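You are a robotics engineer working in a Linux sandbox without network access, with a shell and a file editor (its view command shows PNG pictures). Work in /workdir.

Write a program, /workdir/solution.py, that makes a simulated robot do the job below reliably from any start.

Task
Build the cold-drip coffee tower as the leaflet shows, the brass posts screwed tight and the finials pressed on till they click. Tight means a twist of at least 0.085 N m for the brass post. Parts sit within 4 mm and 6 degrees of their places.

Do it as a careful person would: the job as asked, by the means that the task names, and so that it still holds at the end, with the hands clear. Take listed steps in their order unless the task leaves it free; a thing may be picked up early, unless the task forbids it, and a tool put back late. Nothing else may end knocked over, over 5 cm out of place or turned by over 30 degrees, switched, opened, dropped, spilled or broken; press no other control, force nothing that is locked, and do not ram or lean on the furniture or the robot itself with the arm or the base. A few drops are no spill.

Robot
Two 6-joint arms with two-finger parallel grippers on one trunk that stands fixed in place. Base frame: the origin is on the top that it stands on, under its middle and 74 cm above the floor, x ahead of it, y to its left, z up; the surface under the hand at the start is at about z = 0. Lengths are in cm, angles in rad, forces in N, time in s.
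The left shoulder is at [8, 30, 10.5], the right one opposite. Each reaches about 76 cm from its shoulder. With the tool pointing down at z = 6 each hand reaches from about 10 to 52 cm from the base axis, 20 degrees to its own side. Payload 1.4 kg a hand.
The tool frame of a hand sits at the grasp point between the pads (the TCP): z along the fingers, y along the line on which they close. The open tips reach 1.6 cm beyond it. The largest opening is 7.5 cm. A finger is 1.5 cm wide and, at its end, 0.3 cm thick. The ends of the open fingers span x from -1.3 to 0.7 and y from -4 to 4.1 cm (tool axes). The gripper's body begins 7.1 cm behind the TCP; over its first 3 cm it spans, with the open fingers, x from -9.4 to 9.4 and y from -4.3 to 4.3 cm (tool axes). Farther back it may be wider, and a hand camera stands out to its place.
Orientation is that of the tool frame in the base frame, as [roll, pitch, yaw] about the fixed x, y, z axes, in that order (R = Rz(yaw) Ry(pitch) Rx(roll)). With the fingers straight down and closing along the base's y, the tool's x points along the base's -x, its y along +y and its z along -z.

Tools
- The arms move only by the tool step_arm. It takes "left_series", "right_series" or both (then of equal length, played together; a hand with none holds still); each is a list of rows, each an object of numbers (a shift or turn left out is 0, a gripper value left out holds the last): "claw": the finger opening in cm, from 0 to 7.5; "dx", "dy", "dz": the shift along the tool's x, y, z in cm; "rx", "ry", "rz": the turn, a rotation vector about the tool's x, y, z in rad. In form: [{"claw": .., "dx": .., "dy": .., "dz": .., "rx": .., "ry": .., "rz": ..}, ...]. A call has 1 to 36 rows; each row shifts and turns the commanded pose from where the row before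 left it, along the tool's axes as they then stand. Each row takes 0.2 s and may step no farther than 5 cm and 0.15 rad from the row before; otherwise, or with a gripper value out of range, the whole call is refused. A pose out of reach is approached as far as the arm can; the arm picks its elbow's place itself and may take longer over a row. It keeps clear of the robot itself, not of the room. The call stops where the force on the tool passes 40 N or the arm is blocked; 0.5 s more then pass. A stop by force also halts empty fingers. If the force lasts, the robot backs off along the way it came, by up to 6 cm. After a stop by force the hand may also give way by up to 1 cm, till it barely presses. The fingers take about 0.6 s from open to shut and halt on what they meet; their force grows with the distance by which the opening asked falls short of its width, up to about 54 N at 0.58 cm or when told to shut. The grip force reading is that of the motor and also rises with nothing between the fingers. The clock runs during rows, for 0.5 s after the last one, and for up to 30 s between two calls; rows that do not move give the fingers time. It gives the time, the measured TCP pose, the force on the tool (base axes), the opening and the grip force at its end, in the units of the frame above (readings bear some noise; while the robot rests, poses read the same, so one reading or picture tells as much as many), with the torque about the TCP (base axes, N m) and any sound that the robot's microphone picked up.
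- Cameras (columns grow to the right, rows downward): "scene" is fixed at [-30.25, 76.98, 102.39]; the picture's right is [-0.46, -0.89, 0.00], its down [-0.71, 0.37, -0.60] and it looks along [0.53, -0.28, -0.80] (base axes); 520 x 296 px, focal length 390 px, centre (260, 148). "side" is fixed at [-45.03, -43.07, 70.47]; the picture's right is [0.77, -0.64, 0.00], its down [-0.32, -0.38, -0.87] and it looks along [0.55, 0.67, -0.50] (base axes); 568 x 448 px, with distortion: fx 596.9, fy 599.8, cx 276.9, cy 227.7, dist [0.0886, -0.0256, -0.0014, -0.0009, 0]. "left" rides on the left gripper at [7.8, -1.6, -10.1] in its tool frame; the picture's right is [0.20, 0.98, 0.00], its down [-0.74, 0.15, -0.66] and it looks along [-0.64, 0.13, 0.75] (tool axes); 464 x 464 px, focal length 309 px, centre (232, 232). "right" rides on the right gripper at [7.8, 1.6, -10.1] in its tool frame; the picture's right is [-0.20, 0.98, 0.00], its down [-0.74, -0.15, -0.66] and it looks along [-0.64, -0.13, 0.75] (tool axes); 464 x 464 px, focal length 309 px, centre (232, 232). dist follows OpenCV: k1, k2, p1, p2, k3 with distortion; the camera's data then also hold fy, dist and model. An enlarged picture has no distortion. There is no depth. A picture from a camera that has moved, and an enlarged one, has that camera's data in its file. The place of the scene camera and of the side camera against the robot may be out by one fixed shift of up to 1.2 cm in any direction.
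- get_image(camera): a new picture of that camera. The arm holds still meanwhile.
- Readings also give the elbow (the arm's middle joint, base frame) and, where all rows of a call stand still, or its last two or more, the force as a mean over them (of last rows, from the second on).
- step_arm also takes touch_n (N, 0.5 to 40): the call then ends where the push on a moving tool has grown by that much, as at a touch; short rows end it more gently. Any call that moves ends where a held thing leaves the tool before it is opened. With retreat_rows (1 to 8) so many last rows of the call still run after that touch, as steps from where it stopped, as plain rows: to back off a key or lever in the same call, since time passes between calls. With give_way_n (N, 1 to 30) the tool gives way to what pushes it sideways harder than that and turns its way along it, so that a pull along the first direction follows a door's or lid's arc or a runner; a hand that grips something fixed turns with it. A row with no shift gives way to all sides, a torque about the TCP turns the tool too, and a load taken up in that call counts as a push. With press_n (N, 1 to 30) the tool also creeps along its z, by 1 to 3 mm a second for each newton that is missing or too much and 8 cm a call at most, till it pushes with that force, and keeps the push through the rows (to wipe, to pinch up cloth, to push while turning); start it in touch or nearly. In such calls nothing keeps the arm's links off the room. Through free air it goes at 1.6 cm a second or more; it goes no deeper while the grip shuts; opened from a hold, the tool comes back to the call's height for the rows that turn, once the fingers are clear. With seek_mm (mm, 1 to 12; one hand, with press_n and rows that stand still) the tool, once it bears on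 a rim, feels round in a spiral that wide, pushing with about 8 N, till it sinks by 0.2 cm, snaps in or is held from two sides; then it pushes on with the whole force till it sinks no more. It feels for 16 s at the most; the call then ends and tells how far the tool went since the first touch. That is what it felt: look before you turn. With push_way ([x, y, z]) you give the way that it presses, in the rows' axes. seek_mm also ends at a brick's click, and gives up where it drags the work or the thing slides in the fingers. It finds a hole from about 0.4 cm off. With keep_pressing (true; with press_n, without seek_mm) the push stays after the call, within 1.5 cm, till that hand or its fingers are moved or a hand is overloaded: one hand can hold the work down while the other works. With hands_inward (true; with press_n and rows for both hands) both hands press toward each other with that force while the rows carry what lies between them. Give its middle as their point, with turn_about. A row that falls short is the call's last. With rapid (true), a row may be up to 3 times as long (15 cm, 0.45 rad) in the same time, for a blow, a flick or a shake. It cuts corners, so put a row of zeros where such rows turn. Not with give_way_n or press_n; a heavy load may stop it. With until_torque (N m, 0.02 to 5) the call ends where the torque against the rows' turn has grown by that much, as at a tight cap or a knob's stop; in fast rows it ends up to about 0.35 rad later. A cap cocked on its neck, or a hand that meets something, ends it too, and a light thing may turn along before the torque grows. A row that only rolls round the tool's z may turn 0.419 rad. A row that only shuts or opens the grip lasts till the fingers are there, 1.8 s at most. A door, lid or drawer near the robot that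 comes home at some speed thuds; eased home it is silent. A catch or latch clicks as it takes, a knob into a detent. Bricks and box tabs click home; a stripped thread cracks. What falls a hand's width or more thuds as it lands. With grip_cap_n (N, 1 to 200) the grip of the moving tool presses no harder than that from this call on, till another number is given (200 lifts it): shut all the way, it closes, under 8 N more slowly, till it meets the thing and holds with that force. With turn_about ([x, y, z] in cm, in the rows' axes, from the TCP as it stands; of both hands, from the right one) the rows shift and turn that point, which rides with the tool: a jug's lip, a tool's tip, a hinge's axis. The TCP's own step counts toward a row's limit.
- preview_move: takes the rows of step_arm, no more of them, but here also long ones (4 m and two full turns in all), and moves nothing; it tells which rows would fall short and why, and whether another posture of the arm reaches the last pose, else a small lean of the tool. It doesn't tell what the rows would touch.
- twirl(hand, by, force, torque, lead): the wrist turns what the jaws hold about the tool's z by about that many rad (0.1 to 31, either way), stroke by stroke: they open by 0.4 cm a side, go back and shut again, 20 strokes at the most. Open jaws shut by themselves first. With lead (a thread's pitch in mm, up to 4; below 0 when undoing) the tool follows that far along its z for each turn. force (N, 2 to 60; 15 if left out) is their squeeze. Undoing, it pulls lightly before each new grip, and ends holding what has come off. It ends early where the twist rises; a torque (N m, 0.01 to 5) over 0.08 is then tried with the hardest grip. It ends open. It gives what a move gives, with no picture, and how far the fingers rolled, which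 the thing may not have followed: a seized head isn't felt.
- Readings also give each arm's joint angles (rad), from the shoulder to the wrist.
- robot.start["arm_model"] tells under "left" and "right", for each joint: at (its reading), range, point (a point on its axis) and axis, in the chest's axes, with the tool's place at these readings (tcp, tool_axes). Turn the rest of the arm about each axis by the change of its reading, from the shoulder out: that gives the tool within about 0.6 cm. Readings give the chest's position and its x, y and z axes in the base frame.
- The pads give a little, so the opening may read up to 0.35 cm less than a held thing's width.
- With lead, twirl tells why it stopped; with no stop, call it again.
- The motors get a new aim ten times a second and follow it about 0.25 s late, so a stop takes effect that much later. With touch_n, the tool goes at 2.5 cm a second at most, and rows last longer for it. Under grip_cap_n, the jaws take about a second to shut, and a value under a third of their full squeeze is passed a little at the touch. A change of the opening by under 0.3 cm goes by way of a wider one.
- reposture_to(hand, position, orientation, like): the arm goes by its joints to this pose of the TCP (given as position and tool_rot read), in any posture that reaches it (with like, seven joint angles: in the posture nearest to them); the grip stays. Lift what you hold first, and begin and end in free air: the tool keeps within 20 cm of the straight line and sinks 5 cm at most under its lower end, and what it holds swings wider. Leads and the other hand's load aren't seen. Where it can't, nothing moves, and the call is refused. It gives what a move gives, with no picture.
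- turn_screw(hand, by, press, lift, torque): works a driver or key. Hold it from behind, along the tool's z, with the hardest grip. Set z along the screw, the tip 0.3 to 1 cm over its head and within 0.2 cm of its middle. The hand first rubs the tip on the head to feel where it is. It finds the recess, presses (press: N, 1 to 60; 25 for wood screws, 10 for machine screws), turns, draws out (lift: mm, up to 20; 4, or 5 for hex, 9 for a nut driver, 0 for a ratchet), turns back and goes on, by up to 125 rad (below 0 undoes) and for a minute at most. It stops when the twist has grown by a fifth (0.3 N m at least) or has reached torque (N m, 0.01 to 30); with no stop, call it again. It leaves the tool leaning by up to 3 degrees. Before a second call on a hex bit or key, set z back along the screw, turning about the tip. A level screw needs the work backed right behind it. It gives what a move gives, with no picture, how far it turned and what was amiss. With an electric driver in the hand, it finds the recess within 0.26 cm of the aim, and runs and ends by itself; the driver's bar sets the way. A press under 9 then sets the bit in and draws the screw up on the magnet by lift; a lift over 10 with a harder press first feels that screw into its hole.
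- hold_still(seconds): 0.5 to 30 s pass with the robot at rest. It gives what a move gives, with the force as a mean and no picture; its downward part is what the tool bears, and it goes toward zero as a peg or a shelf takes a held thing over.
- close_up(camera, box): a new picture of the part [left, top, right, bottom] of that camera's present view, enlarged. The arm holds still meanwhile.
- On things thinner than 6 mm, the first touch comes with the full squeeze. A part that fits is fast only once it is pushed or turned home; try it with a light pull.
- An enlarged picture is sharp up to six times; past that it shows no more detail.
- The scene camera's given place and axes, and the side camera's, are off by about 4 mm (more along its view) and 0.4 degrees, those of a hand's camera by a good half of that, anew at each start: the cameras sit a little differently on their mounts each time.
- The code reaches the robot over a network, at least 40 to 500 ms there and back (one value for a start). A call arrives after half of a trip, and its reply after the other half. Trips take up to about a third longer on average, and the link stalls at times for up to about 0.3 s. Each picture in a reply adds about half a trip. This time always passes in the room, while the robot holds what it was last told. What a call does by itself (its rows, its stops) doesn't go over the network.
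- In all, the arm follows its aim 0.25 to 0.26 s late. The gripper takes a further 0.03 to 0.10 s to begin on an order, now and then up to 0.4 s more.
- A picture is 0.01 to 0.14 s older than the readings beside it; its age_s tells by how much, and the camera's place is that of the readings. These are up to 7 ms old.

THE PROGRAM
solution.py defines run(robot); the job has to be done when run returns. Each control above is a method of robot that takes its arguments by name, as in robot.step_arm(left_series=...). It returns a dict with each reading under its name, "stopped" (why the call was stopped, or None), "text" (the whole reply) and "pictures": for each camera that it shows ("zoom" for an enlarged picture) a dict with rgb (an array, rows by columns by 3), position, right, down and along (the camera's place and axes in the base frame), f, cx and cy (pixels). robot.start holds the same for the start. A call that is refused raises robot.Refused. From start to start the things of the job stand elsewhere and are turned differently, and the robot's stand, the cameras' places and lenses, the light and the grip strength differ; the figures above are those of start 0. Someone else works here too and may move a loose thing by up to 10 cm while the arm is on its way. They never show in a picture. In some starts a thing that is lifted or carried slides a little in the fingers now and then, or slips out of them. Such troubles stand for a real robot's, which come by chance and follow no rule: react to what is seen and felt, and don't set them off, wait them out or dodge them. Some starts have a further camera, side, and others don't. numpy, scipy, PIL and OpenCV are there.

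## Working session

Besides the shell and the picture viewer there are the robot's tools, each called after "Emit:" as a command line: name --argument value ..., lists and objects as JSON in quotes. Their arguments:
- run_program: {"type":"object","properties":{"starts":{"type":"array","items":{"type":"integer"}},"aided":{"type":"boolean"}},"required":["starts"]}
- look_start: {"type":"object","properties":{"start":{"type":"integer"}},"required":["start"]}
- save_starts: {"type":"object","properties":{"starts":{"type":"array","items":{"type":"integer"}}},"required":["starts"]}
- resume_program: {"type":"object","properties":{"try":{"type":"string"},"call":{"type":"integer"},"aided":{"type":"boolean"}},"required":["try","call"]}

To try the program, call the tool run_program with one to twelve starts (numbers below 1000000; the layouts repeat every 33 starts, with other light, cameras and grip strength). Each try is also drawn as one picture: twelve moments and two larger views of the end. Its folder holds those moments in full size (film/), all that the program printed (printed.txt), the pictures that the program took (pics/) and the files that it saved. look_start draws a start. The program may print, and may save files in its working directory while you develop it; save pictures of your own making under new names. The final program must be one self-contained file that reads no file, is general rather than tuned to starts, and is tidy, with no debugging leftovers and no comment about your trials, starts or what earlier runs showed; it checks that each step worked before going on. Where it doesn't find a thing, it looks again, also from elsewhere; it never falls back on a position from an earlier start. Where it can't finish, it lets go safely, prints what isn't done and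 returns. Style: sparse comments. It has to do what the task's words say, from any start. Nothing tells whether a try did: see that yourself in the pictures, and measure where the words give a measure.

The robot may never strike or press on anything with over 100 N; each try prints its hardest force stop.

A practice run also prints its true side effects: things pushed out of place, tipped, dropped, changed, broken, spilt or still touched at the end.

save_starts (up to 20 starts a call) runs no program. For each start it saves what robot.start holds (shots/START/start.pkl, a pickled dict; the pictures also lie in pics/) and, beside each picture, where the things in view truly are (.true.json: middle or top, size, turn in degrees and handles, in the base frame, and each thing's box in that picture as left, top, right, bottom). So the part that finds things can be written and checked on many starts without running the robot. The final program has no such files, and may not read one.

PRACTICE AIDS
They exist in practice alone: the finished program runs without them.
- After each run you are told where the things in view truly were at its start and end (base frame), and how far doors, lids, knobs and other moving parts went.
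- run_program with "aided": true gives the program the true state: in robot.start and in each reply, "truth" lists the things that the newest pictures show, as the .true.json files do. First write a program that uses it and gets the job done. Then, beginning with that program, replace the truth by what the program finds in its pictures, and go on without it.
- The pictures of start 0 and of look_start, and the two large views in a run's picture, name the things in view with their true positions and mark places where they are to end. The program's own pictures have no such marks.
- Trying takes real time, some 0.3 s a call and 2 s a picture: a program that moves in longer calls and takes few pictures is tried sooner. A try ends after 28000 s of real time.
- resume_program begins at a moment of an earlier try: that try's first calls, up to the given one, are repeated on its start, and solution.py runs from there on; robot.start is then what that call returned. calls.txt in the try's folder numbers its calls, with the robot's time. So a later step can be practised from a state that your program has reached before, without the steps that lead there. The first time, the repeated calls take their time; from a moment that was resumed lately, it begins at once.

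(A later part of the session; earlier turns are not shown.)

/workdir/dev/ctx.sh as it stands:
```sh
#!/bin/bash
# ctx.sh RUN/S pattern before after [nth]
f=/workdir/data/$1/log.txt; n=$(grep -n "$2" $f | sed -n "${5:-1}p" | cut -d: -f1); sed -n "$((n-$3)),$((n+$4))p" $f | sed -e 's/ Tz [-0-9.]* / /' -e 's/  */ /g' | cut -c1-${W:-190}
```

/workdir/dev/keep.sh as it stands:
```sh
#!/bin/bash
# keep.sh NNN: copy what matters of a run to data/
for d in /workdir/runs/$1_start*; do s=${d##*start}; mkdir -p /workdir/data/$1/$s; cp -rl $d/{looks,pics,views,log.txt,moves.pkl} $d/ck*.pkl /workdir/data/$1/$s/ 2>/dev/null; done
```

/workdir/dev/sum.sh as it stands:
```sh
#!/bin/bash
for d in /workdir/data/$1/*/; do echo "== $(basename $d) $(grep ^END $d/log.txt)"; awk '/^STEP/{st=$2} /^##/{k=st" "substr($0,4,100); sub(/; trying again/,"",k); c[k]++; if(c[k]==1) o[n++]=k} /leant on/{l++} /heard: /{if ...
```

Emit:
run_program --starts '[25,26,27,31,33,34,35,36,37,38,39,40]' --aided true

```text
start 25: the program ran to its end; ended at 1168 s after 697 calls; force stops 0; side effects: none; picture: runs/027_start25/film.png
truly, at the start (base frame, cm): tall glass beaker middle [45.2, 1.9, 3.7], turned 179.0 degrees; beaker collar middle [21.6, 21.4, 0.9], turned 172.0 degrees; narrow coffee glass middle [40.0, 13.2, 3.3], turned -94.0 degrees; stemmed steel filter middle [22.5, 0.4, 1.9], turned -11.0 degrees; steel drip spreader middle [24.3, 11.0, 0.9], turned -176.0 degrees; wide water glass middle [50.4, 19.6, 3.6], turned 86.0 degrees; wooden water lid middle [5.6, 9.2, 0.9], turned 15.0 degrees; brass drip valve middle [19.2, 59.0, 5.8], turned -58.0 degrees; round deck middle [43.7, 46.0, 1.9], turned -90.0 degrees; round deck middle [43.7, 63.0, 1.9], turned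 -90.0 degrees; black post middle [26.2, 42.7, 6.3], turned -58.0 degrees; black post middle [23.2, 47.3, 6.3], turned -58.0 degrees; black post middle [20.3, 52.0, 6.3], turned -58.0 degrees; brass post middle [30.9, 45.7, 6.7], turned -58.0 degrees; brass finial middle [15.2, 36.5, 1.1], turned 84.0 degrees; brass post middle [28.0, 50.3, 6.7], turned -58.0 degrees
truly, at the end (base frame, cm): tall glass beaker middle [36.3, 26.9, 4.9], turned -160.0 degrees; narrow coffee glass middle [36.2, 26.9, 14.3], turned -63.0 degrees; stemmed steel filter middle [36.1, 26.9, 14.9], turned 42.0 degrees; wide water glass middle [36.4, 26.9, 24.4], turned 32.0 degrees; wooden water lid middle [36.5, 26.8, 28.2], turned 141.0 degrees; brass drip valve middle [36.5, 26.9, 25.8], turned -126.0 degrees; round deck middle [36.3, 26.9, 12.1], turned -90.0 degrees; round deck middle [36.5, 27.0, 21.9], turned -90.0 degrees; black post middle [42.0, 27.0, 18.1], turned -90.0 degrees; black post middle [33.7, 22.2, 18.1], turned -126.0 degrees; black post middle [33.8, 31.8, 18.1], turned -96.0 degrees; brass post middle [41.9, 27.0, 8.3], turned -89.0 degrees; brass finial middle [33.8, 31.8, 23.6], turned 36.0 degrees; brass post middle [33.7, 22.2, 8.3], turned -128.0 degrees; brass finial middle [42.0, 27.0, 23.6], turned -3.0 degrees; brass finial middle [33.7, 22.2, 23.6], turned 9.0 degrees
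steps 19 calls 693 pics 167 cpu 111

start 26: the program ran to its end; ended at 1342 s after 646 calls; force stops 0; side effects: none; picture: runs/027_start26/film.png
truly, at the start (base frame, cm): tall glass beaker middle [51.7, -40.0, 3.7], turned 72.0 degrees; beaker collar middle [6.0, -10.0, 0.9], turned 102.0 degrees; narrow coffee glass middle [45.3, -11.1, 3.3], turned 102.0 degrees; stemmed steel filter middle [31.4, -36.2, 1.9], turned 128.0 degrees; steel drip spreader middle [48.9, -25.9, 0.9], turned 149.0 degrees; wide water glass middle [37.4, -49.4, 3.6], turned -22.0 degrees; wooden water lid middle [18.1, -38.9, 0.9], turned -160.0 degrees; brass drip valve middle [24.1, 24.9, 5.8], turned -92.0 degrees; round deck middle [39.1, 9.3, 1.9], turned -89.0 degrees; round deck middle [38.9, 26.3, 1.9], turned -89.0 degrees; black post middle [20.7, 7.6, 6.3], turned -92.0 degrees; black post middle [20.9, 13.0, 6.3], turned -92.0 degrees; black post middle [21.1, 18.5, 6.3], turned -92.0 degrees; brass post middle [26.3, 7.3, 6.7], turned -92.0 degrees; brass post middle [26.5, 12.8, 6.7], turned -92.0 degrees; brass finial middle [14.3, -3.5, 1.1], turned -73.0 degrees
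truly, at the end (base frame, cm): tall glass beaker middle [31.4, -8.0, 4.9], turned 84.0 degrees; wide water glass middle [31.5, -8.1, 24.4], turned 56.0 degrees; wooden water lid middle [31.5, -8.1, 28.2], turned -41.0 degrees; brass drip valve middle [31.4, -8.0, 25.8], turned -96.0 degrees; round deck middle [31.5, -8.1, 21.9], turned -90.0 degrees; round deck middle [31.4, -8.0, 12.1], turned -90.0 degrees; black post middle [37.0, -8.0, 18.1], turned -127.0 degrees; black post middle [28.7, -12.8, 18.1], turned -127.0 degrees; brass post middle [37.0, -8.0, 8.3], turned -126.0 degrees; brass finial middle [28.7, -12.8, 23.6], turned -55.0 degrees; brass post middle [28.7, -12.7, 8.3], turned -126.0 degrees; brass finial middle [37.0, -8.0, 23.6], turned -92.0 degrees; brass finial middle [28.7, -3.2, 23.6], turned -119.0 degrees
steps 19 calls 642 pics 144 cpu 121

start 27: the program ran to its end; ended at 1116 s after 634 calls; force stops 0; side effects: none; picture: runs/027_start27/film.png
truly, at the start (base frame, cm): tall glass beaker middle [57.8, -13.5, 3.7], turned -18.0 degrees; beaker collar middle [19.3, -29.9, 0.9], turned 106.0 degrees; narrow coffee glass middle [49.4, -45.9, 3.3], turned -126.0 degrees; stemmed steel filter middle [23.6, -20.8, 1.9], turned 66.0 degrees; steel drip spreader middle [41.8, -35.0, 0.9], turned -127.0 degrees; wide water glass middle [32.4, -28.8, 3.6], turned -1.0 degrees; wooden water lid middle [21.7, -53.2, 0.9], turned 146.0 degrees; brass drip valve middle [17.9, 9.9, 5.8], turned -106.0 degrees; round deck middle [38.1, 11.3, 1.9], turned -81.0 degrees; round deck middle [35.4, 28.0, 1.9], turned -81.0 degrees; black post middle [10.2, -6.1, 6.3], turned -106.0 degrees; black post middle [11.8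, -0.8, 6.3], turned -106.0 degrees; black post middle [13.3, 4.4, 6.3], turned -106.0 degrees; brass post middle [15.6, -7.7, 6.7], turned -106.0 degrees; brass finial middle [50.1, -26.9, 1.1], turned -5.0 degrees; brass post middle [17.2, -2.4, 6.7], turned -106.0 degrees
truly, at the end (base frame, cm): tall glass beaker middle [36.4, -13.0, 4.9], turned -36.0 degrees; narrow coffee glass middle [36.3, -13.0, 14.3], turned -106.0 degrees; stemmed steel filter middle [36.2, -13.0, 14.9], turned 102.0 degrees; wide water glass middle [36.6, -12.9, 24.4], turned 1.0 degrees; wooden water lid middle [36.7, -12.8, 28.2], turned -149.0 degrees; brass drip valve middle [36.7, -12.8, 25.8], turned -156.0 degrees; round deck middle [36.4, -12.9, 12.1], turned -90.0 degrees; round deck middle [36.6, -12.9, 21.9], turned -90.0 degrees; black post middle [33.7, -17.7, 18.1], turned -157.0 degrees; brass finial middle [33.8, -8.2, 23.6], turned 25.0 degrees; brass finial middle [42.0, -12.9, 23.6], turned -137.0 degrees; brass post middle [33.7, -17.7, 8.3], turned -150.0 degrees; brass finial middle [33.7, -17.7, 23.6], turned 21.0 degrees; deck rest middle [36.7, 19.6, 0.7], turned -81.0 degrees; peg board middle [15.6, 2.2, 1.4], turned -106.0 degrees; coffee tower leaflet middle [63.4, 13.6, 13.3], turned -87.0 degrees
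steps 19 calls 630 pics 150 cpu 102

start 31: the program ran to its end; ended at 1224 s after 634 calls; force stops 0; side effects: none; picture: runs/027_start31/film.png
truly, at the start (base frame, cm): tall glass beaker middle [38.4, -13.3, 3.7], turned 93.0 degrees; beaker collar middle [23.4, -1.3, 0.9], turned -16.0 degrees; narrow coffee glass middle [54.6, -10.5, 3.3], turned 130.0 degrees; stemmed steel filter middle [54.9, 2.3, 1.9], turned -37.0 degrees; steel drip spreader middle [28.5, -19.7, 0.9], turned 45.0 degrees; wide water glass middle [32.9, -3.6, 3.6], turned -118.0 degrees; wooden water lid middle [10.1, -4.1, 0.9], turned -54.0 degrees; brass drip valve middle [28.8, 49.0, 5.8], turned -89.0 degrees; round deck middle [43.7, 36.0, 1.9], turned -90.0 degrees; round deck middle [43.7, 53.0, 1.9], turned -90.0 degrees; black post middle [26.3, 31.4, 6.3], turned -89.0 degrees; black post middle [26.2, 36.9, 6.3], turned -89.0 degrees; black post middle [26.1, 42.4, 6.3], turned -89.0 degrees; brass post middle [31.9, 31.6, 6.7], turned -89.0 degrees; brass finial middle [12.5, 43.0, 1.1], turned -69.0 degrees; brass post middle [31.8, 37.1, 6.7], turned -89.0 degrees
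truly, at the end (base frame, cm): tall glass beaker middle [36.4, 16.9, 4.9], turned -129.0 degrees; narrow coffee glass middle [36.6, 16.8, 14.3], turned 149.0 degrees; stemmed steel filter middle [36.6, 16.8, 14.9], turned -48.0 degrees; wide water glass middle [36.5, 16.8, 24.4], turned -75.0 degrees; wooden water lid middle [36.6, 16.9, 28.2], turned 43.0 degrees; brass drip valve middle [36.6, 16.9, 25.8], turned -144.0 degrees; round deck middle [36.5, 16.8, 12.1], turned -90.0 degrees; round deck middle [36.6, 16.9, 21.9], turned 150.0 degrees; black post middle [42.1, 17.0, 18.1], turned -138.0 degrees; black post middle [33.7, 21.7, 18.1], turned -149.0 degrees; black post middle [33.8, 12.2, 18.1], turned -137.0 degrees; brass post middle [42.0, 17.0, 8.3], turned -113.0 degrees; brass finial middle [33.8, 12.2, 23.6], turned 171.0 degrees; brass post middle [33.8, 12.2, 8.3], turned -152.0 degrees; brass finial middle [33.7, 21.7, 23.6], turned 85.0 degrees; brass finial middle [42.1, 17.0, 23.6], turned 123.0 degrees
steps 19 calls 630 pics 153 cpu 105

start 33: the program ran to its end; ended at 1294 s after 766 calls; force stops 0; side effects: none; picture: runs/027_start33/film.png
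truly, at the start (base frame, cm): tall glass beaker middle [45.0, 17.7, 3.7], turned -52.0 degrees; beaker collar middle [9.2, 7.0, 0.9], turned -1.0 degrees; narrow coffee glass middle [24.2, -3.6, 3.3], turned 74.0 degrees; stemmed steel filter middle [36.9, -0.5, 1.9], turned -89.0 degrees; steel drip spreader middle [26.6, 19.1, 0.9], turned -132.0 degrees; wide water glass middle [34.6, 8.7, 3.6], turned -28.0 degrees; wooden water lid middle [20.7, 29.1, 0.9], turned 51.0 degrees; brass drip valve middle [13.1, 60.9, 5.8], turned -75.0 degrees; round deck middle [36.1, 60.1, 1.9], turned -111.0 degrees; round deck middle [42.1, 76.0, 1.9], turned -111.0 degrees; black post middle [14.9, 43.3, 6.3], turned -75.0 degrees; black post middle [13.5, 48.6, 6.3], turned -75.0 degrees; black post middle [12.1, 53.9, 6.3], turned -75.0 degrees; brass finial middle [35.5, 25.3, 1.1], turned -102.0 degrees; brass post middle [18.9, 50.1, 6.7], turned -75.0 degrees; brass finial middle [54.5, 41.7, 1.1], turned 21.0 degrees
truly, at the end (base frame, cm): tall glass beaker middle [36.4, 37.0, 4.9], turned -34.0 degrees; narrow coffee glass middle [36.4, 36.9, 14.3], turned 146.0 degrees; stemmed steel filter middle [36.3, 36.9, 14.9], turned -29.0 degrees; wide water glass middle [36.7, 37.0, 24.4], turned 12.0 degrees; wooden water lid middle [36.6, 36.9, 28.2], turned 50.0 degrees; brass drip valve middle [36.7, 37.0, 25.8], turned -145.0 degrees; round deck middle [36.5, 36.9, 12.1], turned -90.0 degrees; round deck middle [36.7, 37.0, 21.9], turned 150.0 degrees; black post middle [42.0, 37.0, 18.1], turned -144.0 degrees; black post middle [33.8, 41.8, 18.1], turned -138.0 degrees; black post middle [33.8, 32.2, 18.1], turned -127.0 degrees; brass finial middle [33.8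, 41.8, 23.6], turned -102.0 degrees; brass post middle [33.7, 41.8, 8.3], turned -79.0 degrees; brass finial middle [42.1, 37.0, 23.6], turned -53.0 degrees; brass post middle [33.7, 32.2, 8.3], turned -123.0 degrees; brass finial middle [33.8, 32.2, 23.6], turned -113.0 degrees
steps 19 calls 762 pics 184 cpu 116

start 34: the program ran to its end; ended at 1290 s after 740 calls; force stops 0; side effects: none; picture: runs/027_start34/film.png
truly, at the start (base frame, cm): tall glass beaker middle [50.5, 21.7, 3.7], turned -16.0 degrees; beaker collar middle [22.2, -13.9, 0.9], turned -6.0 degrees; narrow coffee glass middle [56.7, 0.0, 3.3], turned 110.0 degrees; stemmed steel filter middle [21.0, 4.4, 1.9], turned -23.0 degrees; steel drip spreader middle [47.9, -22.6, 0.9], turned 9.0 degrees; wide water glass middle [10.4, 1.0, 3.6], turned -130.0 degrees; wooden water lid middle [42.9, 1.1, 0.9], turned 125.0 degrees; brass drip valve middle [29.4, 50.7, 5.8], turned -91.0 degrees; round deck middle [44.1, 37.7, 1.9], turned -94.0 degrees; round deck middle [45.1, 54.7, 1.9], turned -94.0 degrees; black post middle [26.2, 33.3, 6.3], turned -91.0 degrees; black post middle [26.3, 38.8, 6.3], turned -91.0 degrees; black post middle [26.5, 44.3, 6.3], turned -91.0 degrees; brass post middle [31.8, 33.2, 6.7], turned -91.0 degrees; brass finial middle [12.1, 39.8, 1.1], turned -27.0 degrees; brass post middle [31.9, 38.7, 6.7], turned -91.0 degrees
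truly, at the end (base frame, cm): tall glass beaker middle [36.5, 17.0, 4.9], turned 3.0 degrees; narrow coffee glass middle [36.3, 17.0, 14.3], turned 46.0 degrees; stemmed steel filter middle [36.1, 17.1, 14.9], turned 20.0 degrees; wide water glass middle [36.5, 17.0, 24.4], turned -9.0 degrees; wooden water lid middle [36.6, 16.9, 28.2], turned 111.0 degrees; brass drip valve middle [36.5, 17.0, 25.8], turned -163.0 degrees; round deck middle [36.4, 17.0, 12.1], turned -90.0 degrees; round deck middle [36.5, 17.0, 21.9], turned -90.0 degrees; black post middle [42.0, 17.0, 18.2], turned -138.0 degrees; black post middle [33.7, 12.3, 18.1], turned -144.0 degrees; black post middle [33.8, 21.8, 18.1], turned -143.0 degrees; brass post middle [42.0, 17.0, 8.4], turned 54.0 degrees; brass finial middle [33.7, 21.8, 23.6], turned -67.0 degrees; brass post middle [33.7, 12.3, 8.3], turned -138.0 degrees; brass finial middle [41.9, 17.0, 23.6], turned -33.0 degrees; brass post middle [33.7, 21.8, 8.3], turned -132.0 degrees
steps 19 calls 736 pics 175 cpu 122

start 35: the program ran to its end; ended at 1103 s after 606 calls; force stops 0; side effects: none; picture: runs/027_start35/film.png
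truly, at the start (base frame, cm): tall glass beaker middle [37.2, -18.2, 3.7], turned -142.0 degrees; beaker collar middle [15.4, -5.8, 0.9], turned 48.0 degrees; stemmed steel filter middle [29.6, -4.6, 1.9], turned -157.0 degrees; steel drip spreader middle [15.9, -17.6, 0.9], turned -69.0 degrees; wide water glass middle [11.9, 10.7, 3.6], turned 12.0 degrees; wooden water lid middle [49.8, -16.3, 0.9], turned -142.0 degrees; brass drip valve middle [25.5, 49.9, 5.8], turned -91.0 degrees; round deck middle [40.1, 39.5, 1.9], turned -93.0 degrees; round deck middle [41.1, 56.5, 1.9], turned -93.0 degrees; black post middle [22.4, 32.5, 6.3], turned -91.0 degrees; black post middle [22.5, 38.0, 6.3], turned -91.0 degrees; black post middle [22.6, 43.5, 6.3], turned -91.0 degrees; brass post middle [28.0, 32.4, 6.7], turned -91.0 degrees; brass finial middle [21.7, 26.1, 1.1], turned -1.0 degrees; brass post middle [28.1, 37.9, 6.7], turned -91.0 degrees; brass finial middle [49.5, 18.1, 1.1], turned -120.0 degrees
truly, at the end (base frame, cm): tall glass beaker middle [36.4, 17.0, 4.9], turned -40.0 degrees; wide water glass middle [36.4, 16.9, 24.4], turned 36.0 degrees; wooden water lid middle [36.5, 17.0, 28.2], turned -124.0 degrees; brass drip valve middle [36.5, 16.9, 25.8], turned -158.0 degrees; round deck middle [36.4, 17.0, 12.1], turned -91.0 degrees; round deck middle [36.5, 17.0, 21.9], turned 150.0 degrees; brass post middle [42.0, 16.9, 8.3], turned -136.0 degrees; brass finial middle [33.7, 12.2, 23.6], turned 29.0 degrees; brass post middle [33.7, 12.2, 8.3], turned -138.0 degrees; brass finial middle [33.8, 21.8, 23.6], turned -85.0 degrees; brass finial middle [42.1, 16.9, 23.6], turned -173.0 degrees
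steps 19 calls 602 pics 135 cpu 97

start 36: the program ran to its end; ended at 1139 s after 528 calls; force stops 0; side effects: dt deck1 is still touched; picture: runs/027_start36/film.png
truly, at the start (base frame, cm): tall glass beaker middle [53.6, -12.3, 3.7], turned -70.0 degrees; beaker collar middle [19.0, -22.8, 0.9], turned 169.0 degrees; narrow coffee glass middle [9.6, -48.2, 3.3], turned 134.0 degrees; stemmed steel filter middle [54.4, -37.8, 1.9], turned 161.0 degrees; steel drip spreader middle [28.4, -35.0, 0.9], turned 175.0 degrees; wide water glass middle [52.1, -23.0, 3.6], turned 141.0 degrees; wooden water lid middle [22.9, -47.7, 0.9], turned 89.0 degrees; brass drip valve middle [26.9, 20.3, 5.8], turned -97.0 degrees; round deck middle [43.4, 7.2, 1.9], turned -92.0 degrees; round deck middle [44.0, 24.2, 1.9], turned -92.0 degrees; black post middle [22.1, 3.3, 6.3], turned -97.0 degrees; black post middle [22.7, 8.7, 6.3], turned -97.0 degrees; black post middle [23.3, 14.2, 6.3], turned -97.0 degrees; brass post middle [27.6, 2.6, 6.7], turned -97.0 degrees; brass finial middle [18.9, -15.1, 1.1], turned 30.0 degrees; brass post middle [28.3, 8.1, 6.7], turned -97.0 degrees
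truly, at the end (base frame, cm): tall glass beaker middle [36.5, -13.0, 4.9], turned -104.0 degrees; beaker collar middle [36.5, -13.0, 8.8], turned 168.0 degrees; narrow coffee glass middle [36.3, -13.1, 14.3], turned -83.0 degrees; stemmed steel filter middle [36.3, -13.1, 14.9], turned -145.0 degrees; steel drip spreader middle [36.4, -13.1, 17.8], turned -113.0 degrees; wide water glass middle [52.1, -23.0, 3.6], turned 141.0 degrees; wooden water lid middle [22.9, -47.7, 0.9], turned 89.0 degrees; brass drip valve middle [26.9, 20.3, 5.8], turned -97.0 degrees; round deck middle [36.4, -13.1, 12.1], turned -90.0 degrees; round deck middle [35.4, 26.8, 48.2], turned -68.0 degrees; black post middle [42.0, -13.1, 18.1], turned -139.0 degrees; black post middle [33.8, -8.2, 18.1], turned -110.0 degrees; black post middle [33.7, -17.7, 18.1], turned -138.0 degrees; brass post middle [42.0, -13.1, 8.3], turned 100.0 degrees; brass finial middle [18.9, -15.1, 1.1], turned 30.0 degrees; brass post middle [33.7, -17.8, 8.3], turned -136.0 degrees
Stopped: no place to put the deck down
steps 12 calls 524 pics 131 cpu 104

start 37: the program ran to its end; ended at 1228 s after 680 calls; force stops 0; side effects: none; picture: runs/027_start37/film.png
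truly, at the start (base frame, cm): tall glass beaker middle [7.8, -11.4, 3.7], turned 8.0 degrees; beaker collar middle [13.1, 1.7, 0.9], turned 120.0 degrees; narrow coffee glass middle [51.4, -9.1, 3.3], turned 139.0 degrees; stemmed steel filter middle [37.1, -15.7, 1.9], turned 81.0 degrees; steel drip spreader middle [19.1, -41.8, 0.9], turned 136.0 degrees; wide water glass middle [47.7, -31.7, 3.6], turned -148.0 degrees; wooden water lid middle [45.0, -22.1, 0.9], turned 173.0 degrees; brass drip valve middle [21.8, 27.7, 5.8], turned -97.0 degrees; round deck middle [38.7, 17.6, 1.9], turned -107.0 degrees; round deck middle [43.6, 33.9, 1.9], turned -107.0 degrees; black post middle [17.0, 10.6, 6.3], turned -97.0 degrees; black post middle [17.7, 16.0, 6.3], turned -97.0 degrees; black post middle [18.3, 21.5, 6.3], turned -97.0 degrees; brass post middle [22.6, 9.9, 6.7], turned -97.0 degrees; brass finial middle [18.1, 35.6, 1.1], turned 161.0 degrees; brass post middle [23.2, 15.4, 6.7], turned -97.0 degrees
truly, at the end (base frame, cm): tall glass beaker middle [36.4, -3.1, 4.9], turned -70.0 degrees; narrow coffee glass middle [36.4, -3.1, 14.3], turned 158.0 degrees; stemmed steel filter middle [36.3, -3.1, 14.9], turned 34.0 degrees; wide water glass middle [36.6, -3.1, 24.4], turned -93.0 degrees; wooden water lid middle [36.7, -3.0, 28.2], turned -144.0 degrees; brass drip valve middle [36.6, -3.1, 25.8], turned -107.0 degrees; round deck middle [36.4, -3.1, 12.1], turned -90.0 degrees; round deck middle [36.6, -3.0, 21.9], turned 151.0 degrees; black post middle [42.1, -3.0, 18.1], turned -138.0 degrees; black post middle [33.8, 1.7, 18.1], turned -143.0 degrees; black post middle [33.8, -7.8, 18.1], turned -132.0 degrees; brass post middle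 [42.0, -3.0, 8.3], turned -56.0 degrees; brass finial middle [33.8, -7.9, 23.6], turned -6.0 degrees; brass post middle [33.7, 1.7, 8.3], turned -79.0 degrees; brass finial middle [33.8, 1.7, 23.6], turned -55.0 degrees; brass post middle [33.8, -7.8, 8.3], turned -64.0 degrees
steps 19 calls 676 pics 149 cpu 109

start 38: the program ran to its end; ended at 1140 s after 623 calls; force stops 0; side effects: none; picture: runs/027_start38/film.png
truly, at the start (base frame, cm): tall glass beaker middle [52.4, -19.1, 3.7], turned -32.0 degrees; beaker collar middle [22.6, -50.3, 0.9], turned -51.0 degrees; narrow coffee glass middle [50.3, -10.0, 3.3], turned 0.0 degrees; stemmed steel filter middle [46.9, -37.0, 1.9], turned 52.0 degrees; steel drip spreader middle [50.3, -47.7, 0.9], turned -117.0 degrees; wide water glass middle [35.8, -41.5, 3.6], turned 33.0 degrees; wooden water lid middle [15.6, -39.7, 0.9], turned -26.0 degrees; brass drip valve middle [28.8, 20.3, 5.8], turned -88.0 degrees; round deck middle [44.0, 5.8, 1.9], turned -88.0 degrees; round deck middle [43.4, 22.8, 1.9], turned -88.0 degrees; black post middle [26.6, 2.7, 6.3], turned -88.0 degrees; black post middle [26.4, 8.2, 6.3], turned -88.0 degrees; black post middle [26.2, 13.7, 6.3], turned -88.0 degrees; brass post middle [32.2, 2.9, 6.7], turned -88.0 degrees; brass finial middle [13.3, 4.1, 1.1], turned -114.0 degrees; brass post middle [32.0, 8.4, 6.7], turned -88.0 degrees
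truly, at the end (base frame, cm): tall glass beaker middle [36.4, -13.0, 4.9], turned -45.0 degrees; narrow coffee glass middle [36.3, -13.0, 14.3], turned 54.0 degrees; stemmed steel filter middle [36.2, -13.0, 14.9], turned 105.0 degrees; wide water glass middle [36.5, -12.9, 24.4], turned 99.0 degrees; wooden water lid middle [36.6, -12.9, 28.2], turned 39.0 degrees; brass drip valve middle [36.5, -12.9, 25.8], turned -120.0 degrees; round deck middle [36.4, -13.0, 12.1], turned -90.0 degrees; round deck middle [36.6, -13.0, 21.9], turned -90.0 degrees; black post middle [42.0, -13.0, 18.1], turned -121.0 degrees; black post middle [33.7, -17.8, 18.1], turned -127.0 degrees; brass post middle [42.0, -13.0, 8.3], turned -138.0 degrees; brass finial middle [33.7, -8.2, 23.6], turned -133.0 degrees; brass post middle [33.7, -17.8, 8.3], turned -108.0 degrees; brass finial middle [42.0, -13.0, 23.6], turned -122.0 degrees; brass finial middle [33.7, -17.8, 23.6], turned 104.0 degrees
steps 19 calls 619 pics 139 cpu 95

start 39: the program ran to its end; ended at 1207 s after 652 calls; force stops 0; side effects: none; picture: runs/027_start39/film.png
truly, at the start (base frame, cm): tall glass beaker middle [33.3, 17.9, 3.7], turned -138.0 degrees; beaker collar middle [14.3, 50.8, 0.9], turned 3.0 degrees; narrow coffee glass middle [54.5, 38.1, 3.3], turned 77.0 degrees; stemmed steel filter middle [15.5, 37.8, 1.9], turned -165.0 degrees; steel drip spreader middle [50.3, 27.4, 0.9], turned 29.0 degrees; wide water glass middle [18.9, 6.7, 3.6], turned -24.0 degrees; wooden water lid middle [30.5, 6.5, 0.9], turned 154.0 degrees; brass drip valve middle [26.2, 71.5, 5.8], turned -89.0 degrees; round deck middle [42.3, 54.5, 1.9], turned -89.0 degrees; round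 deck middle [41.9, 71.5, 1.9], turned -89.0 degrees; black post middle [23.7, 54.0, 6.3], turned -89.0 degrees; black post middle [23.6, 59.5, 6.3], turned -89.0 degrees; black post middle [23.5, 65.0, 6.3], turned -89.0 degrees; brass post middle [29.3, 54.1, 6.7], turned -89.0 degrees; brass finial middle [13.0, 43.7, 1.1], turned -156.0 degrees; brass post middle [29.2, 59.6, 6.7], turned -89.0 degrees
truly, at the end (base frame, cm): tall glass beaker middle [36.5, 36.9, 4.9], turned -115.0 degrees; narrow coffee glass middle [36.4, 37.0, 14.3], turned 58.0 degrees; stemmed steel filter middle [36.3, 37.0, 14.9], turned 134.0 degrees; steel drip spreader middle [36.4, 36.9, 17.8], turned 34.0 degrees; wide water glass middle [36.6, 37.0, 24.4], turned 36.0 degrees; wooden water lid middle [36.6, 37.0, 28.2], turned -147.0 degrees; brass drip valve middle [36.6, 37.0, 25.8], turned -144.0 degrees; round deck middle [36.5, 37.0, 12.1], turned -91.0 degrees; round deck middle [36.6, 37.0, 21.9], turned -90.0 degrees; black post middle [42.1, 36.9, 18.1], turned -110.0 degrees; black post middle [33.7, 32.2, 18.1], turned -111.0 degrees; brass post middle [42.0, 36.9, 8.3], turned -148.0 degrees; brass finial middle [33.8, 41.8, 23.6], turned 155.0 degrees; brass finial middle [42.1, 36.9, 23.6], turned -83.0 degrees; brass post middle [33.7, 32.2, 8.3], turned -81.0 degrees; brass finial middle [33.7, 32.2, 23.6], turned 108.0 degrees
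steps 19 calls 648 pics 152 cpu 119

start 40: the program ran to its end; ended at 1285 s after 694 calls; force stops 0; side effects: none; picture: runs/027_start40/film.png
truly, at the start (base frame, cm): tall glass beaker middle [39.4, 14.0, 3.7], turned 77.0 degrees; beaker collar middle [46.9, 22.5, 0.9], turned -89.0 degrees; narrow coffee glass middle [28.4, 12.2, 3.3], turned 41.0 degrees; stemmed steel filter middle [18.2, 13.2, 1.9], turned 82.0 degrees; steel drip spreader middle [56.7, 18.9, 0.9], turned -63.0 degrees; wide water glass middle [20.0, 27.2, 3.6], turned 38.0 degrees; wooden water lid middle [32.7, -3.4, 0.9], turned 166.0 degrees; brass drip valve middle [28.7, 74.4, 5.8], turned -90.0 degrees; round deck middle [44.5, 55.5, 1.9], turned -89.0 degrees; round deck middle [44.2, 72.5, 1.9], turned -89.0 degrees; black post middle [26.0, 56.9, 6.3], turned -90.0 degrees; black post middle [26.0, 62.4, 6.3], turned -90.0 degrees; black post middle [26.0, 67.9, 6.3], turned -90.0 degrees; brass post middle [31.6, 56.9, 6.7], turned -90.0 degrees; brass finial middle [11.0, 40.1, 1.1], turned -26.0 degrees; brass post middle [31.6, 62.4, 6.7], turned -90.0 degrees
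truly, at the end (base frame, cm): tall glass beaker middle [36.5, 37.0, 4.9], turned 101.0 degrees; narrow coffee glass middle [36.3, 36.9, 14.3], turned 95.0 degrees; stemmed steel filter middle [36.4, 36.9, 14.9], turned 118.0 degrees; steel drip spreader middle [36.3, 36.9, 17.8], turned -45.0 degrees; wide water glass middle [36.5, 36.9, 24.4], turned 25.0 degrees; wooden water lid middle [36.5, 36.9, 28.2], turned -133.0 degrees; brass drip valve middle [36.6, 36.9, 25.8], turned -144.0 degrees; round deck middle [36.5, 36.9, 12.1], turned -90.0 degrees; round deck middle [36.6, 36.9, 21.9], turned -90.0 degrees; black post middle [42.0, 37.0, 18.1], turned -132.0 degrees; black post middle [33.8, 41.8, 18.1], turned -126.0 degrees; black post middle [33.8, 32.2, 18.1], turned -126.0 degrees; brass post middle [42.0, 36.9, 8.3], turned -102.0 degrees; brass finial middle [33.8, 32.2, 23.6], turned -3.0 degrees; brass post middle [33.8, 41.7, 8.3], turned -137.0 degrees; brass finial middle [42.0, 37.0, 23.6], turned 115.0 degrees
steps 19 calls 690 pics 165 cpu 130
```

```bash
cd /workdir; dev/keep.sh 027; dev/sum.sh 027; grep -h ^TRUE data/027/*/log.txt | cut -c1-420
```

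```text
== 25 END 19 calls 693 t 1167.4 cpu 111
   1x 3 the beaker has to be taken in another way
   1x 18 the left arm was stopped: out of reach
== 26 END 19 calls 642 t 1340.5 cpu 121
== 27 END 19 calls 630 t 1115.7 cpu 102
   1x 6 the narrow has to be taken in another way
== 31 END 19 calls 630 t 1222.7 cpu 105
   1x 13 the finial has to be taken in another way
== 33 END 19 calls 762 t 1293.4 cpu 116
   1x 1 the brass slipped out of the fingers
   1x 17 the valve does not go in
== 34 END 19 calls 736 t 1289.1 cpu 122
   5x 6 the narrow is not where it was
   1x 6 the tower is not where it was
   1x 8 the spreader has to be taken in another way
   2x 13 the finial is not where it was
   2x 15 the left arm was stopped: out of reach
== 35 END 19 calls 602 t 1101.9 cpu 97
   1x 6 the narrow has to be taken in another way
== 36 END 12 calls 524 t 1136.5 cpu 104
   1x 10 the black slipped out of the fingers
   9x 12 the deck is not seen in the fingers
   2x 12 no place to put the deck down
== 37 END 19 calls 676 t 1227.4 cpu 109
== 38 END 19 calls 619 t 1139.2 cpu 95
== 39 END 19 calls 648 t 1206.6 cpu 119
   2x 0 the brass is not where it was
   2x 9 the black is not where it was
   1x 13 the finial is not where it was
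== 40 END 19 calls 690 t 1283.7 cpu 130
   3x 14 the fingers missed the finial
   1x 14 the finial is not where it was
TRUE [36.5 26.5] bea -2+4 z4.9 | col -1+4 z8.8 | dec -2+4 z12.1 | nar -3+4 z14.3 | fil -4+4 z14.9 | spr -3+4 z17.8 | dec +0+5 z21.9 | wid -1+4 z24.4 | val +0+4 z25.8 | lid +0+3 z28.2 |
TRUE [31.5 -8. ] bea -1+0 z4.9 | col -1-1 z8.8 | dec -1+0 z12.1 | nar -1+0 z14.3 | fil -1+0 z14.9 | spr -1+0 z17.8 | dec +0-1 z21.9 | wid +0-1 z24.4 | val -1+0 z25.8 | lid +0-1 z28.2 |
TRUE [ 36.5 -13. ] bea -1+0 z4.9 | col +0+0 z8.8 | dec -1+1 z12.1 | nar -2+0 z14.3 | fil -3+0 z14.9 | spr -2+0 z17.8 | dec +1+1 z21.9 | wid +1+1 z24.4 | val +2+2 z25.8 | lid +2+2 z28.2 |
TRUE [36.5 17. ] bea -1-1 z4.9 | col +0-2 z8.8 | dec +0-2 z12.1 | nar +1-2 z14.3 | fil +1-2 z14.9 | spr +2-3 z17.8 | dec +1-1 z21.9 | wid +0-2 z24.4 | val +1-1 z25.8 | lid +1-1 z28.2 |
TRUE [36.5 37. ] bea -1+0 z4.9 | col +0+1 z8.8 | dec +0-1 z12.1 | nar -1-1 z14.3 | fil -2-1 z14.9 | spr -1-1 z17.8 | dec +2+0 z21.9 | wid +2+0 z24.4 | val +2+0 z25.8 | lid +1-1 z28.2 |
TRUE [36.5 17. ] bea +0+0 z4.9 | col +0+0 z8.8 | dec -1+0 z12.1 | nar -2+0 z14.3 | fil -4+1 z14.9 | spr -2+1 z17.8 | dec +0+0 z21.9 | wid +0+0 z24.4 | val +0+0 z25.8 | lid +1-1 z28.2 |
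TRUE [36.5 17. ] bea -1+0 z4.9 | col -1+0 z8.8 | dec -1+0 z12.1 | nar -2+0 z14.3 | fil -2+1 z14.9 | dec +0+0 z21.9 | wid -1-1 z24.4 | val +0-1 z25.8 | lid +0+0 z28.2 |
TRUE [ 36.5 -13. ] bea +0+0 z4.9 | col +0+0 z8.8 | dec -1-1 z12.1 | nar -2-1 z14.3 | fil -2-1 z14.9 | spr -1-1 z17.8 |
TRUE [36.5 -3. ] bea -1-1 z4.9 | col +0-1 z8.8 | dec -1-1 z12.1 | nar -1-1 z14.3 | fil -2-1 z14.9 | spr -1-2 z17.8 | dec +1+0 z21.9 | wid +1-1 z24.4 | val +1-1 z25.8 | lid +2+0 z28.2 |
TRUE [ 36.5 -13. ] bea -1+0 z4.9 | col +0+1 z8.8 | dec -1+0 z12.1 | nar -2+0 z14.3 | fil -3+0 z14.9 | spr -2+0 z17.8 | dec +1+0 z21.9 | wid +0+1 z24.4 | val +0+1 z25.8 | lid +1+1 z28.2 |
TRUE [36.5 37. ] bea +0-1 z4.9 | col +0-1 z8.8 | dec +0+0 z12.1 | nar -1+0 z14.3 | fil -2+0 z14.9 | spr -1-1 z17.8 | dec +1+0 z21.9 | wid +1+0 z24.4 | val +1+0 z25.8 | lid +1+0 z28.2 |
TRUE [36.5 37. ] bea +0+0 z4.9 | col +1-1 z8.8 | dec +0-1 z12.1 | nar -2-1 z14.3 | fil -1-1 z14.9 | spr -2-1 z17.8 | dec +1-1 z21.9 | wid +0-1 z24.4 | val +1-1 z25.8 | lid +0-1 z28.2 |
```

```bash
cd /workdir; W=210 dev/ctx.sh 027/36 "STEP 12" 0 70
```

```text
STEP 12 deck call 488 t 1079.7 cpu 90
 > carry Place(deck [43.99 24.31 1.41]) Place(deck [ 36.45 -13.02 21.41])
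 > plan Place(deck [43.99 24.31 1.41]) Place(deck [ 36.45 -13.02 21.41])
 < plan [St(l deck h-44 lean50 cost0.7 at [43.99 24.31 1.41]) .. St(l deck h-42 lean50 cost1.1 at [ 36.45 -13.02 21.41])] cpu0.6
 > take St(l deck h-44 lean50 cost0.7 at [43.99 24.31 1.41])
 489 t1085 step l n13 claw 7.5 [40.62, 21.55, 10.72] F [3.0, 1.0, 1.1] w 7.49 0.1 
 490 look left f309 cpu0.2 baseB:0.89/25 deckB:0.86/9 deckL:0.86/55 wideL:0.61/100 brassB:0.82/17 
 491 t1088 step l n7 [40.72, 21.3, 4.75] F [-2.4, -1.3, 0.6] w 7.49 0.1 
 492 look left f309 cpu0.2 baseB:0.76/23 deckL:0.79/77 wideL:0.77/100 
 493 t1090 step l n4 [40.88, 21.51, 3.01] F [-1.5, -0.2, 1.7] w 7.49 0.0 
 494 t1092 step l n1 claw 0.0 {'grip_cap_n': 200} [40.97, 21.44, 2.97] F [-0.3, 0.1, 3.8] w 5.05 56.4 
 495 t1094 step l n6 [41.02, 21.51, 10.72] F [1.3, -1.2, -2.6] w 4.9 47.6 
 > set_down St(l deck h-42 lean50 cost1.1 at [ 36.44 -13.03 21.41])
 496 t1097 step r n12 [24.48, -48.75, 28.75] F [0.9, 0.0, 1.1] w 3.07 0.0 
 497 t1102 step l n17 [32.88, -15.93, 27.57] F [2.9, -4.3, 0.4] w 4.9 47.7 
 498 look left f309 cpu0.7 deckB:0.95/4 narroB:0.76/10 wideL:0.60/35 spreaB:0.65/72 blackB:0.66/40 blackB:0.83/10 blackB:0.80/64 deckH:0.38/64 
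 held est-true [-0.23 0.19 0.52] tilt est 1.1 true 4 true [36.2, -13.3, 25.4]
 499 look left f309 cpu0.7 deckB:0.85/4 narroB:0.62/9 wideL:0.57/35 spreaB:0.61/72 blackB:0.83/32 blackB:0.76/9 blackB:0.83/64 deckH:0.29/65 
 held est-true [-0.35 0.18 0.44] tilt est 1.0 true 4 true [36.3, -13.3, 25.5]
## the deck is not seen in the fingers; trying again
 > set_down St(l deck h-42 lean50 cost1.4 at [ 36.45 -13.01 21.41])
 500 t1105 step l n1 [33.45, -15.85, 28.17] F [0.1, 0.6, -3.0] w 4.9 48.0 
 501 look left f309 cpu0.6 wideL:0.59/36 spreaB:0.68/54 blackB:0.75/50 blackB:0.81/7 blackB:0.81/59 deckH:0.31/67 
 held est-true [-0.35 0.23 0.55] tilt est 0.1 true 4 true [36.6, -13.2, 25.9]
 502 look left f309 cpu0.6 wideL:0.59/36 spreaB:0.66/54 blackB:0.79/49 blackB:0.80/7 blackB:0.84/59 deckH:0.33/67 
 held est-true [-0.36 0.13 0.47] tilt est 0.1 true 4 true [36.6, -13.1, 26.0]
## the deck is not seen in the fingers; trying again
 > set_down St(l deck h-42 lean50 cost1.3 at [ 36.46 -13.01 21.41])
 503 t1109 step l n1 [33.57, -15.76, 28.37] F [-2.4, 4.3, -2.5] w 4.9 47.8 
 504 look left f309 cpu0.7 wideL:0.58/36 spreaB:0.71/43 blackB:0.80/53 blackB:0.70/7 blackB:0.83/56 deckH:0.33/66 
 held est-true [-0.32 0.2 0.53] tilt est 0.3 true 4 true [36.7, -13.1, 26.3]
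 505 look left f309 cpu0.7 wideL:0.59/36 spreaB:0.72/43 blackB:0.80/54 blackB:0.68/8 blackB:0.83/56 deckH:0.31/66 
 held est-true [-0.34 0.12 0.54] tilt est 0.3 true 4 true [36.7, -13.0, 26.3]
## the deck is not seen in the fingers; trying again
 > put_aside left
## no place to put the deck down; trying again
 > set_down St(l deck h-42 lean50 cost1.7 at [ 36.46 -13.01 21.41])
 506 t1112 step l n1 [33.52, -15.78, 28.35] F [-0.2, -0.5, 0.3] w 4.9 47.5 
 507 look left f309 cpu0.7 wideL:0.58/36 spreaB:0.73/47 blackB:0.80/53 blackB:0.69/10 blackB:0.83/57 deckH:0.30/67 
 held est-true [-0.39 0.24 0.51] tilt est 0.1 true 4 true [36.7, -13.1, 26.2]
 508 look left f309 cpu0.6 wideL:0.58/36 spreaB:0.75/48 blackB:0.81/51 blackB:0.70/10 blackB:0.84/57 deckH:0.30/68 
 held est-true [-0.39 0.25 0.6 ] tilt est 0.1 true 4 true [36.7, -13.1, 26.1]
## the deck is not seen in the fingers; trying again
 > set_down St(l deck h-42 lean50 cost2.4 at [ 36.46 -13.01 21.41])
 509 t1116 step l n1 [33.7, -16.0, 28.54] F [-1.6, 3.0, -2.0] w 4.9 47.7 
 510 look left f309 cpu0.7 wideL:0.57/38 spreaB:0.77/42 blackB:0.81/55 blackB:0.82/55 deckH:0.30/68 
 held est-true [-0.39 0.18 0.54] tilt est 0.3 true 4 true [36.8, -13.2, 26.3]
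 511 look left f309 cpu0.6 wideL:0.58/38 spreaB:0.79/42 blackB:0.80/54 blackB:0.84/56 deckH:0.29/67 
 held est-true [-0.4 0.18 0.54] tilt est 0.2 true 4 true [36.8, -13.2, 26.3]
## the deck is not seen in the fingers; trying again
 > set_down St(l deck h-42 lean50 cost3.3 at [ 36.47 -13. 21.41])
 512 t1119 step l n1 [33.7, -15.79, 27.83] F [2.3, -3.6, 0.8] w 4.9 47.4 
 513 look left f309 cpu0.7 wideL:0.59/37 spreaB:0.71/58 blackB:0.73/48 blackB:0.70/11 blackB:0.84/60 deckH:0.31/66 
 held est-true [-0.43 0.26 0.62] tilt est 0.9 true 3 true [36.9, -13.2, 25.6]
 514 look left f309 cpu0.7 narroB:0.50/3 wideL:0.59/37 spreaB:0.71/57 blackB:0.80/44 blackB:0.68/11 blackB:0.85/60 deckH:0.30/67 
 held est-true [-0.41 0.16 0.52] tilt est 0.9 true 3 true [36.9, -13.1, 25.7]
## the deck is not seen in the fingers; trying again
 > put_aside left
## no place to put the deck down; trying again
 > set_down St(l deck h-42 lean50 cost3.1 at [ 36.47 -13. 21.41])
 515 t1123 step l n1 [33.68, -16.01, 28.55] F [-0.4, 0.8, 0.0] w 4.9 47.6 
 516 look left f309 cpu0.6 wideL:0.57/38 spreaB:0.76/43 blackB:0.82/53 blackB:0.85/55 deckH:0.30/68 
 held est-true [-0.39 0.2 0.58] tilt est 0.2 true 4 true [36.9, -13.2, 26.2]
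 517 look left f309 cpu0.7 wideL:0.58/38 spreaB:0.77/43 blackB:0.83/53 blackB:0.84/55 deckH:0.30/67 
 held est-true [-0.39 0.2 0.58] tilt est 0.2 true 4 true [36.9, -13.2, 26.2]
## the deck is not seen in the fingers; trying again
 > set_down St(l deck h-42 lean50 cost3.1 at [ 36.47 -13. 21.41])
 518 t1126 step l n1 [33.58, -15.9, 27.86] F [1.9, -3.6, 0.2] w 4.9 47.4 
 519 look left f309 cpu0.7 narroB:0.55/3 wideL:0.58/36 spreaB:0.69/58 blackB:0.73/47 blackB:0.69/11 blackB:0.86/60 deckH:0.29/66 
 held est-true [-0.42 0.17 0.51] tilt est 0.8 true 4 true [36.9, -13.1, 25.7]
 520 look left f309 cpu0.7 narroB:0.59/3 wideL:0.57/36 spreaB:0.69/58 blackB:0.74/49 blackB:0.74/10 blackB:0.84/60 deckH:0.30/65 
```

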